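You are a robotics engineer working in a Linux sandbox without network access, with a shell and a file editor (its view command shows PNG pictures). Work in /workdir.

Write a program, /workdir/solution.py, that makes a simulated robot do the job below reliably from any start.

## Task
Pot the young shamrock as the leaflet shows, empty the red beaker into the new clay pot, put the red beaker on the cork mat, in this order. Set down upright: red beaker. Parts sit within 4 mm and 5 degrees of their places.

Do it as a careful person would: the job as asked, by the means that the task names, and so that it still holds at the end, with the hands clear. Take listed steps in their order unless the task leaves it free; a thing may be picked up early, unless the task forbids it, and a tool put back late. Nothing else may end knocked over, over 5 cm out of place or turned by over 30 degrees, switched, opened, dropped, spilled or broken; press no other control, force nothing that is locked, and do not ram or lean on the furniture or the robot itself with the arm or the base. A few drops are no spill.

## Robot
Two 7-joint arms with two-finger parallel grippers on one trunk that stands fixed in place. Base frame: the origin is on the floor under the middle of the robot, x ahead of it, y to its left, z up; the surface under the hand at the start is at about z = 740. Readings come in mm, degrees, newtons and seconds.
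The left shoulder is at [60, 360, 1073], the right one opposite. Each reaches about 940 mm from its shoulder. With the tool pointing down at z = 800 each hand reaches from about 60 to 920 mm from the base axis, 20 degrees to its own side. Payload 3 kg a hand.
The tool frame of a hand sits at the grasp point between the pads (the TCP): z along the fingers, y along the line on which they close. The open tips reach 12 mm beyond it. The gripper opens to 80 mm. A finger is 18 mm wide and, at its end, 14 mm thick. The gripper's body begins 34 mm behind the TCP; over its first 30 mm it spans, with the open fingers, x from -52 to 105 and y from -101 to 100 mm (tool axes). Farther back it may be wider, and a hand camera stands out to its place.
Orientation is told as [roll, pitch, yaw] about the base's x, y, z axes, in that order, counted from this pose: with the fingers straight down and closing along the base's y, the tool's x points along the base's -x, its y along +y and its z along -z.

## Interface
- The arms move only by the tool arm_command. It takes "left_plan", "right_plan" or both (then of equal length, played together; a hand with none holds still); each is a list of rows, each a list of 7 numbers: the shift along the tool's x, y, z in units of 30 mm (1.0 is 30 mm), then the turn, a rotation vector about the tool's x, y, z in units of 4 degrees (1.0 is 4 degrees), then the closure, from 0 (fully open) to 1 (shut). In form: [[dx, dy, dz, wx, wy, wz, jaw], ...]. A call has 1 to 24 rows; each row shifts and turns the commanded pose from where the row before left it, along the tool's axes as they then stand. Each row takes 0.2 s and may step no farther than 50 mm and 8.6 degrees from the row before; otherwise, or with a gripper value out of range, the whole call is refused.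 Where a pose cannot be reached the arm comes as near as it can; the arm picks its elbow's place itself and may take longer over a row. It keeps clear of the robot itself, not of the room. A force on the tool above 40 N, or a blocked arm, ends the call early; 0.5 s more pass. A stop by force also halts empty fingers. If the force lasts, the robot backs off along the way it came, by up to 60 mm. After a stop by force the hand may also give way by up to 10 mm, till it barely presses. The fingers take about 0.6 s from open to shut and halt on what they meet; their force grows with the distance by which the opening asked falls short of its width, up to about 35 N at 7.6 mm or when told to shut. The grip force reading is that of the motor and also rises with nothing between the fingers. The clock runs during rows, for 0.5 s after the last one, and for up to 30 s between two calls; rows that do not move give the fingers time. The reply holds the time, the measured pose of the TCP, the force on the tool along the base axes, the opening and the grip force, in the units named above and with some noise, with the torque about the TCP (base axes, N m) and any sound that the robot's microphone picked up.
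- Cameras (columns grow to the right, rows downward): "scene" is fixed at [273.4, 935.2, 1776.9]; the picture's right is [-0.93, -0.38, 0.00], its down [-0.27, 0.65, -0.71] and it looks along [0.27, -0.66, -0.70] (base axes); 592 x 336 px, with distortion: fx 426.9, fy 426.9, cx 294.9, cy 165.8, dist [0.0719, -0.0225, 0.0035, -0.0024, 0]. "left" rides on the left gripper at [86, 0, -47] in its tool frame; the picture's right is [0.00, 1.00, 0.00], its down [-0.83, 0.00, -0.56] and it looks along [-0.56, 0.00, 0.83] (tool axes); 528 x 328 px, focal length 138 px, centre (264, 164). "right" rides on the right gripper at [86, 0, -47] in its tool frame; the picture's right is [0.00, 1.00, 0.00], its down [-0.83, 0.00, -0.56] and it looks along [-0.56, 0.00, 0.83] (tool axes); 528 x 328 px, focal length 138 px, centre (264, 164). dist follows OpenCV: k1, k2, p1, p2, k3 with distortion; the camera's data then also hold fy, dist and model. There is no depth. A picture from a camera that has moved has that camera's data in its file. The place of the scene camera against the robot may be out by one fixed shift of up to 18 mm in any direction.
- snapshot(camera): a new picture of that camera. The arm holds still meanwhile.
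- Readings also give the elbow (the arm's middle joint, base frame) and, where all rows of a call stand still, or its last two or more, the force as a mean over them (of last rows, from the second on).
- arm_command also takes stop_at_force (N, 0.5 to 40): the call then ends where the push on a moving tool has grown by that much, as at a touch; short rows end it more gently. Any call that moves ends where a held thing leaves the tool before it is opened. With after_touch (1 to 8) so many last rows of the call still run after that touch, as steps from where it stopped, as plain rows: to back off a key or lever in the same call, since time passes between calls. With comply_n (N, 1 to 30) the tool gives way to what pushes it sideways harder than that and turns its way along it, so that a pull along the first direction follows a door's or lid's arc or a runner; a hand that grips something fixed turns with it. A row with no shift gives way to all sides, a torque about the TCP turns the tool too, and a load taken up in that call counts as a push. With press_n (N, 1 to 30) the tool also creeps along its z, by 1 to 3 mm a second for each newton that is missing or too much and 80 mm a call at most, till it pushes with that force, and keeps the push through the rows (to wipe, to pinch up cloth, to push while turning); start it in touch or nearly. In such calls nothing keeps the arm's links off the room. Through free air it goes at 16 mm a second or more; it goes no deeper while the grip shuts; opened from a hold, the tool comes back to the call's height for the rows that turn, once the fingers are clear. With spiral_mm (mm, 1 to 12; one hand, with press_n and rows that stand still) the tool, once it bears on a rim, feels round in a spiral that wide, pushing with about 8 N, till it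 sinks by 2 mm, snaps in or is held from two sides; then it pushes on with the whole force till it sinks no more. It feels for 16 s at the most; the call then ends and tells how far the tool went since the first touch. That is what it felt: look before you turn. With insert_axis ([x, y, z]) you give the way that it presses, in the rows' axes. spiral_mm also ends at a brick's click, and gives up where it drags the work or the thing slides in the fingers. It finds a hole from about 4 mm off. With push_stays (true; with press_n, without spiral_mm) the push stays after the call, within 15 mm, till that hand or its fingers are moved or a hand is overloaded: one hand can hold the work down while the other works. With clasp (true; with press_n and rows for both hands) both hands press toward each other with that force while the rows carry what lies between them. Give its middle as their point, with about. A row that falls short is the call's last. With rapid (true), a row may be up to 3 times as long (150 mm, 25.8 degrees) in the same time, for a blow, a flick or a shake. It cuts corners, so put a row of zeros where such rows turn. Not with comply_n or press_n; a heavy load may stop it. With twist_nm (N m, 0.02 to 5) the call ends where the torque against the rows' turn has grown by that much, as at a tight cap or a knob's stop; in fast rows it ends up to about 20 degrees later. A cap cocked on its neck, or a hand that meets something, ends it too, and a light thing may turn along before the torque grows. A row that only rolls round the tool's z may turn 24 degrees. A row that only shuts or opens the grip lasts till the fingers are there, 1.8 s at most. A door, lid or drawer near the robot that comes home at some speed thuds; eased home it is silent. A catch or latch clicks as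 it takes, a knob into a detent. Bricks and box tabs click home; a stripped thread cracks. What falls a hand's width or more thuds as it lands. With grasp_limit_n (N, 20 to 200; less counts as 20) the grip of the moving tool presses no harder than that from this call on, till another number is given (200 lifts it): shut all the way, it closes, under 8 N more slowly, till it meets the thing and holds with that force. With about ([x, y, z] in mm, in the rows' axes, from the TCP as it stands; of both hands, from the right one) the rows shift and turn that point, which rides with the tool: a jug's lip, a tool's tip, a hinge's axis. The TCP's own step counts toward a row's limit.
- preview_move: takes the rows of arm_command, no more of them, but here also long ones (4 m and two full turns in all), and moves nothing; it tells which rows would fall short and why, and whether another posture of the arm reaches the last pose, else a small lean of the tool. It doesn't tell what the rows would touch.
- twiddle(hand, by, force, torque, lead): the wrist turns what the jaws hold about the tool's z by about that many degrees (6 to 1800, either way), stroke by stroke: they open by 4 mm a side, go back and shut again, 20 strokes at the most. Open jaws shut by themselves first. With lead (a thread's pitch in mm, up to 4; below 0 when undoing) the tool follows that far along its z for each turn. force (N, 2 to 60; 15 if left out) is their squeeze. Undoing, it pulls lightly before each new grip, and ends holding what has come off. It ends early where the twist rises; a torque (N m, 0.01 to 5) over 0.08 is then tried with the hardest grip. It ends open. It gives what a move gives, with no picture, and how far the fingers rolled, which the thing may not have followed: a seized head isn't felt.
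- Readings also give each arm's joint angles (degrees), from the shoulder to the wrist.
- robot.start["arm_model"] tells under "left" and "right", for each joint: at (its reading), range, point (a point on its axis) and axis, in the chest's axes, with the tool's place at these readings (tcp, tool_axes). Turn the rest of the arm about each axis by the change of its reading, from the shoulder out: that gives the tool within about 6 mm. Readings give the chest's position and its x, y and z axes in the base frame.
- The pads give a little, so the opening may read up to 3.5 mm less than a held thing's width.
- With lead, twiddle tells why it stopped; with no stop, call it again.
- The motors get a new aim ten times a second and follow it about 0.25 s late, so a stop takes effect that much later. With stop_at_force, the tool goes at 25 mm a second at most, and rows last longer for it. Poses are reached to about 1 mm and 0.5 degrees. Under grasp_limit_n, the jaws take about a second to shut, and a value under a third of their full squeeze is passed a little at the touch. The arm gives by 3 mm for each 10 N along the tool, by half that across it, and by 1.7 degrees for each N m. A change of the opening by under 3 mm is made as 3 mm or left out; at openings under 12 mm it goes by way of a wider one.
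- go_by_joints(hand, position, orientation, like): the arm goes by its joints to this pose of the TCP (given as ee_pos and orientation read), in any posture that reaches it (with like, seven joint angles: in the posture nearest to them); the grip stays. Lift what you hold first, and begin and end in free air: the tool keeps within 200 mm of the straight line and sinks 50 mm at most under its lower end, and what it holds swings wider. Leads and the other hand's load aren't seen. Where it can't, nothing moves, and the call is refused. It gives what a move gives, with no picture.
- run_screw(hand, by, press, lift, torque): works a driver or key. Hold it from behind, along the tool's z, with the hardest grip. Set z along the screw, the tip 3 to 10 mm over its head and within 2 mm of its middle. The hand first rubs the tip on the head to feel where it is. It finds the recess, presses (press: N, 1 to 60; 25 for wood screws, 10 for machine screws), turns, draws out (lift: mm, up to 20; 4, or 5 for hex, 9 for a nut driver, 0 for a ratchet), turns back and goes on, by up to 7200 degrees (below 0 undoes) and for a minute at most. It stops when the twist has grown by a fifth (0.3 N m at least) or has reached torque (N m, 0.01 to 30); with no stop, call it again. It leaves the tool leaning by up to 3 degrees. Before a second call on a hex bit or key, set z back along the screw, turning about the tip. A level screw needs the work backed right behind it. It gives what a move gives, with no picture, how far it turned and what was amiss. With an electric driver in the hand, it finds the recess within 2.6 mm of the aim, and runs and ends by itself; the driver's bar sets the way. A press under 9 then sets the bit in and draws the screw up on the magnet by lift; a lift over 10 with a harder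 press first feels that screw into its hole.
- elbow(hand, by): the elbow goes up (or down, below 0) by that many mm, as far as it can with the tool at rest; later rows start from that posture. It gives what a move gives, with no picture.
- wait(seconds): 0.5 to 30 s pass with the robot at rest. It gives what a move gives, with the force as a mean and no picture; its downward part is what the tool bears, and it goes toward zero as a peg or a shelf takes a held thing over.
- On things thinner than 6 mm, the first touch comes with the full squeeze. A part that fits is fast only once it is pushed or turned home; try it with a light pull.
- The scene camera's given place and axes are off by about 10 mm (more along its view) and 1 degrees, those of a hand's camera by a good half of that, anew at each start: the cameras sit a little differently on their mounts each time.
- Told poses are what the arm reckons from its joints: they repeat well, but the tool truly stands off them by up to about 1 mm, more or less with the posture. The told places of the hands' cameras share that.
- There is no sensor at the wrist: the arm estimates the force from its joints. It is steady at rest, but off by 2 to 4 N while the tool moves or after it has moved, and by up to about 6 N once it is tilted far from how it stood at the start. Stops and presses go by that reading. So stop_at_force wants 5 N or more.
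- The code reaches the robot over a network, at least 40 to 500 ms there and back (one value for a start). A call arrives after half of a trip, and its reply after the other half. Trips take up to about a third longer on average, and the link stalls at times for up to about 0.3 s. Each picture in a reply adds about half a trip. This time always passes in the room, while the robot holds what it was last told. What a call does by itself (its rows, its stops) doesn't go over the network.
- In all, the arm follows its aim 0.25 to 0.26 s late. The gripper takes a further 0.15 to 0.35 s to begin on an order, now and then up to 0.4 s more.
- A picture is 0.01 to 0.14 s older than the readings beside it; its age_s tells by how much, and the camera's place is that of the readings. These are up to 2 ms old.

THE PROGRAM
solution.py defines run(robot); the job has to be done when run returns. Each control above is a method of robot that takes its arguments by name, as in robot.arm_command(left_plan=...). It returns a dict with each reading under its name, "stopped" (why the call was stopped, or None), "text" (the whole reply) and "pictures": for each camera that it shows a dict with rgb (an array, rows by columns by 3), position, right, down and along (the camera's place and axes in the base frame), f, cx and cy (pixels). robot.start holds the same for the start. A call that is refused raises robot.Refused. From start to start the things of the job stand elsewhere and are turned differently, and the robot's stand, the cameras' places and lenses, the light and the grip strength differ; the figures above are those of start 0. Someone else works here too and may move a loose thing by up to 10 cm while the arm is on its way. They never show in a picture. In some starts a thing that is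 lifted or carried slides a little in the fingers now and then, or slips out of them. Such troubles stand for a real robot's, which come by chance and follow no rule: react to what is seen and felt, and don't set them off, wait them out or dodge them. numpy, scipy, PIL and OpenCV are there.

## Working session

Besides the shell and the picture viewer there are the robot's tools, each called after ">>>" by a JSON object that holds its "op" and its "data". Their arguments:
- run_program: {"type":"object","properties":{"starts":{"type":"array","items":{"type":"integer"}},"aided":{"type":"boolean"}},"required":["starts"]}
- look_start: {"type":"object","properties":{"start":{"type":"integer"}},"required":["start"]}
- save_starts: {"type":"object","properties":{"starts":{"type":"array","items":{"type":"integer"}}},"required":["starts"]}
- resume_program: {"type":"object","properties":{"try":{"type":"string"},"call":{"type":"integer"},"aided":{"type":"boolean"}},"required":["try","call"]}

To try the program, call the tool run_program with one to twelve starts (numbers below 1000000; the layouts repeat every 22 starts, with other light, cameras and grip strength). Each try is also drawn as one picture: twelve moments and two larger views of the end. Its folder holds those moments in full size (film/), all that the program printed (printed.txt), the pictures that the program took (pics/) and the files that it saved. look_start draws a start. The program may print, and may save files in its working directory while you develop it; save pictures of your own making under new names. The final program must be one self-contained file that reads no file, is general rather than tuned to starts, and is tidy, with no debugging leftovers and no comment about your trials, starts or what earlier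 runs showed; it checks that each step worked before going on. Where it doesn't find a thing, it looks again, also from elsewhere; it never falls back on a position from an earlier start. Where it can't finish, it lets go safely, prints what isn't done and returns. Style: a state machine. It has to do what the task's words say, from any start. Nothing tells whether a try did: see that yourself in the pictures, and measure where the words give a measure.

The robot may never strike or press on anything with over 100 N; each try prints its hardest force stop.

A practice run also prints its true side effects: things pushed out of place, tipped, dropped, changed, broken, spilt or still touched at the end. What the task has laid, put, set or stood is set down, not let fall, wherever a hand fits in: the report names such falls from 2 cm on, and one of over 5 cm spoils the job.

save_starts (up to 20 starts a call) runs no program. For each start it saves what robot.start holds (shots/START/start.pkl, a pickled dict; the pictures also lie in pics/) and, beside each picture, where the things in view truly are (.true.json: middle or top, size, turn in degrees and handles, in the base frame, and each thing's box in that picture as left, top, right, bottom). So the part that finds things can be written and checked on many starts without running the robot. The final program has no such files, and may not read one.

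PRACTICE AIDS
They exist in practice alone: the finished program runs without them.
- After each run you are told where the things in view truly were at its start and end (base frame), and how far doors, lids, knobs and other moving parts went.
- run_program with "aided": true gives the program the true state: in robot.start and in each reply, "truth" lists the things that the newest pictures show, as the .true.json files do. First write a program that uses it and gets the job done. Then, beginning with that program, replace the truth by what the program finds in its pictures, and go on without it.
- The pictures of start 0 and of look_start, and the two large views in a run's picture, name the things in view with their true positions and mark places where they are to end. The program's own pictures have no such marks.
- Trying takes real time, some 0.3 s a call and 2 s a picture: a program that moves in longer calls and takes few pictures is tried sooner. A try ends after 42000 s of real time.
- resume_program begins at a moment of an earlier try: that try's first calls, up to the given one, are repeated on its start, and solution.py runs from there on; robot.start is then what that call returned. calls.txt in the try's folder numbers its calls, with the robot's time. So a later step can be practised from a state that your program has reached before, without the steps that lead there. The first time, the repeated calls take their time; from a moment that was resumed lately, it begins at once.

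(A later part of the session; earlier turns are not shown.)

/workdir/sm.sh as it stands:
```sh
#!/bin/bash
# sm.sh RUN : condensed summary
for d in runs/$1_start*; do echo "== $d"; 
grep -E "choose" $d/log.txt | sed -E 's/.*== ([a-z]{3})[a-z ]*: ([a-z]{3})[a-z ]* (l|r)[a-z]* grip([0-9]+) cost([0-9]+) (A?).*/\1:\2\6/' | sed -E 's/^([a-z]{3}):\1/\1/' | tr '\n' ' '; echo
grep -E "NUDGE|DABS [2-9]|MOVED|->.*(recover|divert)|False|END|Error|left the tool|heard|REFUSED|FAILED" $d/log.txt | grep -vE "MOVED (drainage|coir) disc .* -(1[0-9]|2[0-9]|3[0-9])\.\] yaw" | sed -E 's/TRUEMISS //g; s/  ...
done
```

>>> {"op": "run_program", "data": {"starts": [2007,2010,2011,2018,2020,2023], "aided": true}}

```text
start 2007: the program ran to its end; ended at 1454 s after 619 calls; force stops 0; side effects: none; picture: runs/173_start2007/film.png
truly, at the start (base frame, mm): wooden pot stand middle [825.0, -74.0, 750.0], turned -103.0 degrees; yellow name label middle [618.0, -177.0, 769.0], turned -101.0 degrees; glazed saucer middle [604.0, 239.0, 753.0], turned -179.0 degrees; new clay pot middle [765.0, 288.0, 783.0], turned 89.0 degrees; drainage disc middle [590.0, 386.0, 746.0], turned -158.0 degrees; coir disc middle [742.0, 449.0, 747.0], turned -146.0 degrees; young shamrock middle [622.0, -1.0, 763.0], turned 142.0 degrees; red beaker middle [863.0, -316.0, 810.0], turned 91.0 degrees; cork mat top [653.0, -369.0, 745.0], turned -50.0 degrees; fifth young leaf tuft middle [624.0, 27.0, 834.0], turned to 0.0 degrees (shut -45.0, open 60.0); fourth young leaf tuft middle [648.0, 6.0, 836.0], turned to 0.0 degrees (shut -45.0, open 60.0); first young leaf tuft middle [595.0, 10.0, 830.0], turned to 0.0 degrees (shut -45.0, open 60.0); third young leaf tuft middle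 [637.0, -22.0, 838.0], turned to 0.0 degrees (shut -45.0, open 60.0); second young leaf tuft middle [605.0, -23.0, 834.0], turned to 0.0 degrees (shut -45.0, open 60.0)
truly, at the end (base frame, mm): wooden pot stand middle [800.0, -89.0, 750.0], turned -103.0 degrees; yellow name label middle [715.0, -68.0, 769.0], turned -103.0 degrees; glazed saucer middle [814.0, -92.0, 759.0], turned 104.0 degrees; new clay pot middle [815.0, -91.0, 795.0], turned 80.0 degrees; young shamrock middle [815.0, -91.0, 807.0], turned 135.0 degrees; red beaker middle [653.0, -370.0, 816.0], turned 53.0 degrees; cork mat top [653.0, -369.0, 745.0], turned -50.0 degrees
truly, parts that move: fifth young leaf tuft turns from -45 (shut) to 60 (open) degrees: 0 at the start, -39.7 to 0 on the way, -0.5 at the end; fourth young leaf tuft turns from -45 (shut) to 60 (open) degrees: 0 at the start, 0 to 0.1 on the way, 0 at the end; first young leaf tuft turns from -45 (shut) to 60 (open) degrees: 0 at the start, -1.2 to 7.3 on the way, -0.5 at the end; third young leaf tuft turns from -45 (shut) to 60 (open) degrees: 0 at the start, 0 to 0.1 on the way, 0 at the end; second young leaf tuft turns from -45 (shut) to 60 (open) degrees: 0 at the start, -19.7 to 0 on the way, -0.7 at the end

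start 2010: the program ran to its end; ended at 287 s after 153 calls; force stops 0; side effects: none; picture: runs/173_start2010/film.png
truly, at the start (base frame, mm): wooden pot stand middle [644.0, -73.0, 750.0], turned -92.0 degrees; yellow name label middle [609.0, -264.0, 769.0], turned -98.0 degrees; glazed saucer middle [855.0, 299.0, 753.0], turned -51.0 degrees; new clay pot middle [633.0, 181.0, 783.0], turned 176.0 degrees; drainage disc middle [805.0, 76.0, 746.0], turned 131.0 degrees; coir disc middle [857.0, -25.0, 747.0], turned -115.0 degrees; young shamrock middle [901.0, -130.0, 763.0], turned -116.0 degrees; red beaker middle [705.0, -257.0, 810.0], turned -72.0 degrees; cork mat top [732.0, -480.0, 745.0], turned -73.0 degrees; little label block middle [609.0, -264.0, 750.0], turned -98.0 degrees
truly, at the end (base frame, mm): wooden pot stand middle [644.0, -73.0, 750.0], turned -92.0 degrees; yellow name label middle [614.0, -187.0, 742.0], turned 138.0 degrees; glazed saucer middle [660.0, -72.0, 760.0], turned -111.0 degrees; new clay pot middle [659.0, -73.0, 795.0], turned -171.0 degrees; drainage disc middle [659.0, -73.0, 765.0], turned 118.0 degrees; coir disc middle [857.0, -25.0, 747.0], turned -115.0 degrees; young shamrock middle [901.0, -130.0, 763.0], turned -116.0 degrees; red beaker middle [705.0, -257.0, 810.0], turned -72.0 degrees; cork mat top [732.0, -480.0, 745.0], turned -73.0 degrees
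truly, parts that move: fourth young leaf tuft turns from -45 (shut) to 60 (open) degrees: 0 at the start, 0 to 0 on the way, 0 at the end; fifth young leaf tuft turns from -45 (shut) to 60 (open) degrees: 0 at the start, 0 to 0 on the way, 0 at the end; third young leaf tuft turns from -45 (shut) to 60 (open) degrees: 0 at the start, 0 to 0 on the way, 0 at the end; first young leaf tuft turns from -45 (shut) to 60 (open) degrees: 0 at the start, 0 to 0 on the way, 0 at the end; second young leaf tuft turns from -45 (shut) to 60 (open) degrees: 0 at the start, 0 to 0 on the way, 0 at the end
Stopped: cannot find the label
drainage disc: not done
coir disc: not done
shamrock: not done
label: not done
soil: not done
beaker: not done

start 2011: the program ran to its end; ended at 886 s after 426 calls; force stops 0; side effects: none; picture: runs/173_start2011/film.png
truly, at the start (base frame, mm): wooden pot stand middle [608.0, 9.0, 750.0], turned -2.0 degrees; yellow name label middle [612.0, -154.0, 769.0], turned -101.0 degrees; glazed saucer middle [620.0, 215.0, 753.0], turned -87.0 degrees; new clay pot middle [828.0, 218.0, 783.0], turned -86.0 degrees; drainage disc middle [716.0, 345.0, 746.0], turned -166.0 degrees; coir disc middle [884.0, 352.0, 747.0], turned 17.0 degrees; young shamrock middle [746.0, 82.0, 763.0], turned -90.0 degrees; red beaker middle [750.0, -309.0, 810.0], turned -45.0 degrees; cork mat top [611.0, -377.0, 745.0], turned -118.0 degrees; little label block middle [612.0, -154.0, 750.0], turned -101.0 degrees; cork mat middle [611.0, -377.0, 743.0], turned -118.0 degrees; fourth young leaf tuft middle [725.0, 98.0, 836.0], turned to 0.0 degrees (shut -45.0, open 60.0); third young leaf tuft middle [753.0, 107.0, 838.0], turned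 to 0.0 degrees (shut -45.0, open 60.0); fifth young leaf tuft middle [723.0, 67.0, 834.0], turned to 0.0 degrees (shut -45.0, open 60.0)
truly, at the end (base frame, mm): wooden pot stand middle [608.0, 9.0, 750.0], turned -2.0 degrees; yellow name label middle [604.0, -78.0, 769.0], turned -3.0 degrees; glazed saucer middle [608.0, 24.0, 759.0], turned -91.0 degrees; new clay pot middle [608.0, 25.0, 795.0], turned -134.0 degrees; coir disc middle [609.0, 26.0, 777.0], turned 18.0 degrees; young shamrock middle [608.0, 25.0, 807.0], turned -35.0 degrees; red beaker middle [613.0, -377.0, 816.0], turned -178.0 degrees; cork mat top [611.0, -377.0, 745.0], turned -118.0 degrees; cork mat middle [611.0, -377.0, 743.0], turned -118.0 degrees
truly, parts that move: fourth young leaf tuft turns from -45 (shut) to 60 (open) degrees: 0 at the start, 0 to 0 on the way, 0 at the end; third young leaf tuft turns from -45 (shut) to 60 (open) degrees: 0 at the start, 0 to 0 on the way, 0 at the end; fifth young leaf tuft turns from -45 (shut) to 60 (open) degrees: 0 at the start, -30.3 to 0 on the way, -0.5 at the end; second young leaf tuft turns from -45 (shut) to 60 (open) degrees: 0 at the start, -17.8 to 0 on the way, -0.6 at the end; first young leaf tuft turns from -45 (shut) to 60 (open) degrees: 0 at the start, -1.9 to 0 on the way, -0.3 at the end

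start 2018: the program ran to its end; ended at 906 s after 420 calls; force stops 0; side effects: none; picture: runs/173_start2018/film.png
truly, at the start (base frame, mm): wooden pot stand middle [788.0, -122.0, 750.0], turned -96.0 degrees; yellow name label middle [641.0, -301.0, 769.0], turned -118.0 degrees; glazed saucer middle [627.0, 153.0, 753.0], turned 59.0 degrees; new clay pot middle [835.0, 89.0, 783.0], turned -17.0 degrees; drainage disc middle [599.0, 313.0, 746.0], turned -96.0 degrees; coir disc middle [852.0, 261.0, 747.0], turned -57.0 degrees; young shamrock middle [611.0, -178.0, 763.0], turned -173.0 degrees; red beaker middle [862.0, -295.0, 810.0], turned -178.0 degrees; cork mat top [736.0, -460.0, 745.0], turned -151.0 degrees; second young leaf tuft middle [615.0, -205.0, 834.0], turned to 0.0 degrees (shut -45.0, open 60.0); first young leaf tuft middle [584.0, -189.0, 830.0], turned to 0.0 degrees (shut -45.0, open 60.0); third young leaf tuft middle [637.0, -182.0, 838.0], turned to 0.0 degrees (shut -45.0, open 60.0); fifth young leaf tuft middle [593.0, -157.0, 834.0], turned to 0.0 degrees (shut -45.0, open 60.0); fourth young leaf tuft middle [625.0, -155.0, 836.0], turned to 0.0 degrees (shut -45.0, open 60.0); little label block middle [641.0, -301.0, 750.0], turned -118.0 degrees
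truly, at the end (base frame, mm): wooden pot stand middle [788.0, -122.0, 750.0], turned -96.0 degrees; yellow name label middle [701.0, -111.0, 769.0], turned -96.0 degrees; glazed saucer middle [805.0, -124.0, 759.0], turned 38.0 degrees; new clay pot middle [805.0, -123.0, 795.0], turned -25.0 degrees; young shamrock middle [803.0, -123.0, 807.0], turned 133.0 degrees; red beaker middle [737.0, -462.0, 816.0], turned 59.0 degrees; cork mat top [736.0, -460.0, 745.0], turned -151.0 degrees
truly, parts that move: second young leaf tuft turns from -45 (shut) to 60 (open) degrees: 0 at the start, -17.9 to 0 on the way, -0.6 at the end; first young leaf tuft turns from -45 (shut) to 60 (open) degrees: 0 at the start, -4.4 to 0 on the way, -0.6 at the end; third young leaf tuft turns from -45 (shut) to 60 (open) degrees: 0 at the start, 0 to 0 on the way, 0 at the end; fifth young leaf tuft turns from -45 (shut) to 60 (open) degrees: 0 at the start, -27.5 to 0 on the way, -0.6 at the end; fourth young leaf tuft turns from -45 (shut) to 60 (open) degrees: 0 at the start, 0 to 0 on the way, -0 at the end

start 2020: the program ran to its end; ended at 843 s after 465 calls; force stops 0; side effects: none; picture: runs/173_start2020/film.png
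truly, at the start (base frame, mm): wooden pot stand middle [814.0, -247.0, 750.0], turned -133.0 degrees; yellow name label middle [640.0, -245.0, 769.0], turned -90.0 degrees; glazed saucer middle [633.0, 99.0, 753.0], turned -139.0 degrees; new clay pot middle [841.0, 67.0, 783.0], turned 111.0 degrees; drainage disc middle [771.0, 415.0, 746.0], turned -7.0 degrees; coir disc middle [633.0, 260.0, 747.0], turned 78.0 degrees; young shamrock middle [563.0, -259.0, 763.0], turned -8.0 degrees; red beaker middle [588.0, -88.0, 810.0], turned -42.0 degrees; cork mat top [605.0, -371.0, 745.0], turned -87.0 degrees; fourth young leaf tuft middle [545.0, -278.0, 836.0], turned to 0.0 degrees (shut -45.0, open 60.0); third young leaf tuft middle [540.0, -249.0, 838.0], turned to 0.0 degrees (shut -45.0, open 60.0); fifth young leaf tuft middle [576.0, -284.0, 834.0], turned to 0.0 degrees (shut -45.0, open 60.0); second young leaf tuft middle [566.0, -232.0, 834.0], turned to 0.0 degrees (shut -45.0, open 60.0); first young leaf tuft middle [592.0, -255.0, 830.0], turned to 0.0 degrees (shut -45.0, open 60.0); little label block middle [640.0, -245.0, 750.0], turned -90.0 degrees; cork mat middle [605.0, -371.0, 743.0], turned -87.0 degrees
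truly, at the end (base frame, mm): wooden pot stand middle [814.0, -247.0, 750.0], turned -133.0 degrees; yellow name label middle [750.0, -187.0, 769.0], turned -133.0 degrees; glazed saucer middle [825.0, -258.0, 759.0], turned -150.0 degrees; new clay pot middle [825.0, -257.0, 795.0], turned 108.0 degrees; drainage disc middle [826.0, -257.0, 765.0], turned -79.0 degrees; young shamrock middle [825.0, -259.0, 807.0], turned -121.0 degrees; red beaker middle [606.0, -372.0, 816.0], turned -72.0 degrees; cork mat top [605.0, -371.0, 745.0], turned -86.0 degrees; cork mat middle [605.0, -371.0, 743.0], turned -86.0 degrees
truly, parts that move: fourth young leaf tuft turns from -45 (shut) to 60 (open) degrees: 0 at the start, 0 to 0 on the way, 0 at the end; third young leaf tuft turns from -45 (shut) to 60 (open) degrees: 0 at the start, 0 to 0.1 on the way, 0.1 at the end; fifth young leaf tuft turns from -45 (shut) to 60 (open) degrees: 0 at the start, -35.3 to 0 on the way, -0.4 at the end; second young leaf tuft turns from -45 (shut) to 60 (open) degrees: 0 at the start, -17.8 to 0 on the way, -0.6 at the end; first young leaf tuft turns from -45 (shut) to 60 (open) degrees: 0 at the start, -0.6 to 0.5 on the way, 0.4 at the end

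start 2023: the program ran to its end; ended at 788 s after 397 calls; force stops 0; side effects: none; picture: runs/173_start2023/film.png
truly, at the start (base frame, mm): wooden pot stand middle [764.0, -71.0, 750.0], turned -89.0 degrees; yellow name label middle [631.0, -218.0, 769.0], turned -63.0 degrees; glazed saucer middle [657.0, 156.0, 753.0], turned -86.0 degrees; new clay pot middle [839.0, 196.0, 783.0], turned -105.0 degrees; drainage disc middle [592.0, 296.0, 746.0], turned 154.0 degrees; coir disc middle [905.0, 375.0, 747.0], turned -97.0 degrees; young shamrock middle [779.0, -325.0, 763.0], turned -88.0 degrees; red beaker middle [744.0, -236.0, 810.0], turned -176.0 degrees; cork mat top [597.0, -356.0, 745.0], turned 6.0 degrees; fourth young leaf tuft middle [757.0, -310.0, 836.0], turned to 0.0 degrees (shut -45.0, open 60.0); fifth young leaf tuft middle [757.0, -341.0, 834.0], turned to 0.0 degrees (shut -45.0, open 60.0); third young leaf tuft middle [786.0, -300.0, 838.0], turned to 0.0 degrees (shut -45.0, open 60.0); first young leaf tuft middle [788.0, -353.0, 830.0], turned to 0.0 degrees (shut -45.0, open 60.0); second young leaf tuft middle [807.0, -323.0, 834.0], turned to 0.0 degrees (shut -45.0, open 60.0); cork mat middle [597.0, -356.0, 743.0], turned 6.0 degrees
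truly, at the end (base frame, mm): wooden pot stand middle [764.0, -71.0, 750.0], turned -89.0 degrees; yellow name label middle [677.0, -73.0, 769.0], turned -89.0 degrees; glazed saucer middle [779.0, -71.0, 759.0], turned -114.0 degrees; new clay pot middle [781.0, -71.0, 795.0], turned -122.0 degrees; young shamrock middle [781.0, -72.0, 807.0], turned -100.0 degrees; red beaker middle [597.0, -357.0, 816.0], turned 9.0 degrees; cork mat top [597.0, -356.0, 745.0], turned 6.0 degrees; cork mat middle [597.0, -356.0, 743.0], turned 6.0 degrees
truly, parts that move: fourth young leaf tuft turns from -45 (shut) to 60 (open) degrees: 0 at the start, 0 to 0 on the way, -0 at the end; fifth young leaf tuft turns from -45 (shut) to 60 (open) degrees: 0 at the start, -28.1 to 0 on the way, 0 at the end; third young leaf tuft turns from -45 (shut) to 60 (open) degrees: 0 at the start, 0 to 0 on the way, 0 at the end; first young leaf tuft turns from -45 (shut) to 60 (open) degrees: 0 at the start, -0.5 to 0 on the way, -0.4 at the end; second young leaf tuft turns from -45 (shut) to 60 (open) degrees: 0 at the start, -17.8 to 0 on the way, -0.5 at the end
```

```bash
cd /workdir && ./sm.sh 173 150 | grep -v "^$" | cut -c1-260
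```

```text
== runs/173_start2007
sau:staA sau sau pot pot draA dra dra:potA draA dra coiA coi coi sha sha sha lab soi:bea bea 
159.5 #66    STOP arm_command stopped in row 4 (left hand): the held thing left the tool; the commanded pose is now the 
159.5 #66 carry -> recover 
258.7 #106    MOVED pot [765.0, 288.0, 783.0] [-32. -77.   0.] yaw 1.0 tilt 0 arm_command tcp [-70.  20. 172.] -> [-69.  20.  83.]
258.7 #107 confirm v33 pot False s0.03/239 
258.7 #107 approach -> recover 
450.3 #181    STOP arm_command stopped in row 13 (right hand): the held thing left the tool; the commanded pose is now th
450.3 #181 set_down -> recover goal z791 (-14.3,-2.9) z758 tilt6 
494.6 #199    MOVED drainage disc [815.0, -78.0, 765.0] [-1.  3.  0.] yaw 2.0 tilt 0 arm_command tcp [-49.  33.  68.] -> [-49.  32.  68.]
504.8 #202    MOVED drainage disc [813.0, -74.0, 787.0] [-48. 128.  21.] yaw 63.0 tilt 1 arm_command tcp [-47.  29.  70.] -> [-95.  98.  90.]
515.1 #205    MOVED drainage disc [731.0, 189.0, 777.0] [ 3. -3.  0.] yaw 15.0 tilt 1 arm_command tcp [ 11. -54.  68.] -> [ 28. -53.  69.]
524.0 #208    MOVED drainage disc [734.0, 187.0, 778.0] [ 22. -39.  -3.] yaw 7.0 tilt 41 arm_command tcp [ 26. -50.  69.] -> [ 26. -55. 102.]
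825.4 #318    STOP arm_command stopped in row 11 (right hand): the held thing left the tool; the commanded pose is now th
825.4 #318    TEXT heard heard: thud [35. 46. -4. 78.  3. 52. -2.]
825.4 #318 carry -> recover 
1335.3 #556    MOVED beaker [655.0, -372.0, 819.0] [ 3. -3. -3.] yaw 0.0 tilt 1 arm_command tcp [ -2.   4. -19.] -> [ -2.   4. -19.]
1453.3 #619 END todo [] [] sauc (-0.2,-1.7) z746 pot (-1.4,-0.9) z752 drai (0.1,1.5) z759 tilt180 coir (-1.7,0.0) z771 sham (-1.4,-0.9) z784 labe (-1.
== runs/173_start2010
sau pot dra dra:lab 
225.5 #118    MOVED drainage disc [662.0, -75.0, 765.0] [-3.  2.  0.] yaw 1.0 tilt 0 arm_command tcp [ 7. -4. 50.] -> [ 3. -1. 49.]
229.6 #120 NUDGE drainage disc (1.4,2.1) z759 > (-0.5,-1.0) z759 way 4.5 az 240 divert (-0.5,-1.0) z752
233.4 #121    STOP arm_command stopped in row 16 (left hand): the held thing left the tool; the commanded pose is now the
233.4 #121    TEXT heard heard: thud [ 32.  56.  19.  56. -20.  69. -95.]
233.4 #121 carry -> recover 
245.5 #129 find v39 label False 0.54 s0.24/93 
245.5 #129 find v39 label False 0.63 s0.24/88 
282.4 #151 find v49 label False 0.35 s0.14/341 
282.4 #151 seek v49 label False 
286.5 #153 END todo ['drainage disc', 'coir disc', 'shamrock', 'label', 'soil', 'soil', 'beaker'] [] sauc (-1.6,-0.0) z746 pot (-0.5,-1.0) z752 drai (
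== runs/173_start2011
sau pot dra coi sha sha sha lab soi:bea soi:bea bea 
579.3 #271 carry -> divert 
591.4 #276    MOVED beaker [561.0, -240.0, 812.0] [ 5. -5. -2.] yaw 0.0 tilt 0 arm_command tcp [-2.  2. -4.] -> [-2.  2. -4.]
760.2 #355 carry -> divert 
771.9 #360    MOVED beaker [580.0, 239.0, 810.0] [-4. 12.  0.] yaw 7.0 tilt 0 arm_command tcp [-2. -0.  1.] -> [-2. -0.  1.]
773.1 #361    MOVED beaker [576.0, 251.0, 810.0] [ 4. -8.  0.] yaw -1.0 tilt 0 arm_command tcp [  2. -12.   1.] -> [  2. -12.   1.]
774.3 #362    MOVED beaker [580.0, 243.0, 810.0] [-4.  8.  0.] yaw 1.0 tilt 0 arm_command tcp [-2. -4.  1.] -> [-2. -4.  1.]
775.6 #363    MOVED beaker [576.0, 251.0, 810.0] [ 5. -8.  0.] yaw -1.0 tilt 0 arm_command tcp [  2. -12.   1.] -> [  2. -12.   1.]
886.0 #426 END todo [] [] sauc (-0.5,-1.0) z746 pot (-0.6,-0.0) z752 drai (-0.6,2.0) z759 coir (0.4,1.0) z771 sham (-0.6,-0.0) z784 labe (-1.0,0.4) z7
== runs/173_start2018
sau sau 156.8 #77 choose == saucer: PRESS (0s cpu) pot dra dra dra coiA coi sha lab soi:bea 
 79.5 #37    STOP arm_command stopped in row 6 (right hand): the held thing left the tool; the commanded pose is now the
 79.5 #37 carry -> recover 
251.3 #120 confirm v38 drainage disc False s0.30/44 
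251.3 #120 approach -> recover 
304.3 #144 confirm v46 drainage disc False s0.30/44 
304.3 #144 approach -> recover 
440.1 #199    STOP arm_command stopped in row 14 (left hand): the held thing left the tool; the commanded pose is now the
440.1 #199 carry -> recover 
906.1 #420 END todo [] [] sauc (0.2,1.1) z746 pot (-0.8,1.0) z752 drai (0.1,2.1) z759 coir (-0.7,0.0) z771 sham (-0.6,-1.0) z784 labe (-1.8,-0.2) z747
== runs/173_start2020
sau pot pot draA dra dra coi sha lab:beaA lab soi:bea bea 
129.1 #66    STOP arm_command stopped in row 5 (right hand): the held thing left the tool; the commanded pose is now the
129.1 #66 carry -> recover 
147.0 #76 travel FAILED 
318.8 #155    STOP arm_command stopped in row 5 (right hand): the held thing left the tool; the commanded pose is now the
318.8 #155 carry -> recover 
760.0 #405    MOVED beaker [606.0, -373.0, 816.0] [10. 12.  0.] yaw -17.0 tilt 0 arm_command tcp [-0.  3.  0.] -> [-0.  3.  0.]
761.2 #406    MOVED beaker [616.0, -361.0, 816.0] [-10.  -2.   0.] yaw -2.0 tilt 0 arm_command tcp [-10.  -9.   0.] -> [-10.  -8.   0.]
843.2 #465 END todo [] [] sauc (0.5,-0.5) z746 pot (-0.2,-1.1) z752 drai (-0.9,-0.4) z759 coir (0.5,-0.5) z771 sham (1.3,0.2) z784 labe (-0.2,-0.2) z7
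== runs/173_start2023
sau pot dra dra coi coi:lab sha lab soi:bea bea 
169.9 #81    MOVED drainage disc [592.0, 296.0, 746.0] [ 94. -28.   0.] yaw -2.0 tilt 0 arm_command tcp [-14. -17. 143.] -> [-13. -17.  53.]
169.9 #82 confirm v25 drainage disc False s0.12/44 
169.9 #82 approach -> recover 
355.5 #171    MOVED coir disc [776.0, -70.0, 777.0] [ 3. -1.  0.] yaw 0.0 tilt 0 arm_command tcp [-9.  5. 45.] -> [-7.  3. 44.]
359.8 #173 NUDGE coir disc (-0.8,-4.0) z771 > (0.3,-1.0) z771 way 3.7 az 70 divert (0.3,1.0) z752
692.2 #334    MOVED beaker [597.0, -356.0, 816.0] [ 9. 11.  0.] yaw -13.0 tilt 0 arm_command tcp [-2.  3.  0.] -> [-2.  3.  0.]
693.6 #335    MOVED beaker [606.0, -345.0, 816.0] [-9. -3.  0.] yaw -4.0 tilt 0 arm_command tcp [-10.  -8.   0.] -> [-10.  -8.   0.]
788.0 #397 END todo [] [] sauc (0.3,-1.0) z746 pot (0.3,1.0) z752 drai (-0.7,-1.0) z759 coir (-0.7,0.0) z771 sham (1.3,1.0) z784 labe (0.5,0.5) z747 b
```

```bash
cd /workdir; ls; cat build.sh; wc -l src/*.py; diff -r src tmp/bak173 && echo same; ls runs | tail -20
```

```text
__pycache__
build.sh
bundle.py
carve.py
carve2.py
debug_tail.py
ed.py
ev.py
kin.py
lg.py
lg.sh
lib0.py
measure.py
mkresume.py
pics
runs
search.py
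shots
show.py
showlog.py
showlog2.py
sm.sh
solution.py
src
start0
tmp
tools.py
xl.sh
xp.sh
xr.sh
xw.sh
#!/bin/bash
# build.sh [debug [extra tail]]
cd /workdir; cat src/*.py > solution.py
[ -n "$1" ] && cat debug_tail.py >> solution.py
[ -n "$2" ] && cat "$2" >> solution.py
python3 -m py_compile solution.py && wc -l solution.py
   106 src/00_head.py
   137 src/10_shapes.py
   184 src/20_arm.py
   427 src/30_eyes.py
   453 src/40_planner.py
   617 src/50_job.py
  1924 total
same
159_start1051
160_start1051
161_start1051
162_start1051
163_start1051
164_start1051
165_start1051
166_start1044
167_start1044
168_start1044
169_start0
170_start1049
171_start1049
172_start1028
173_start2007
173_start2010
173_start2011
173_start2018
173_start2020
173_start2023
```

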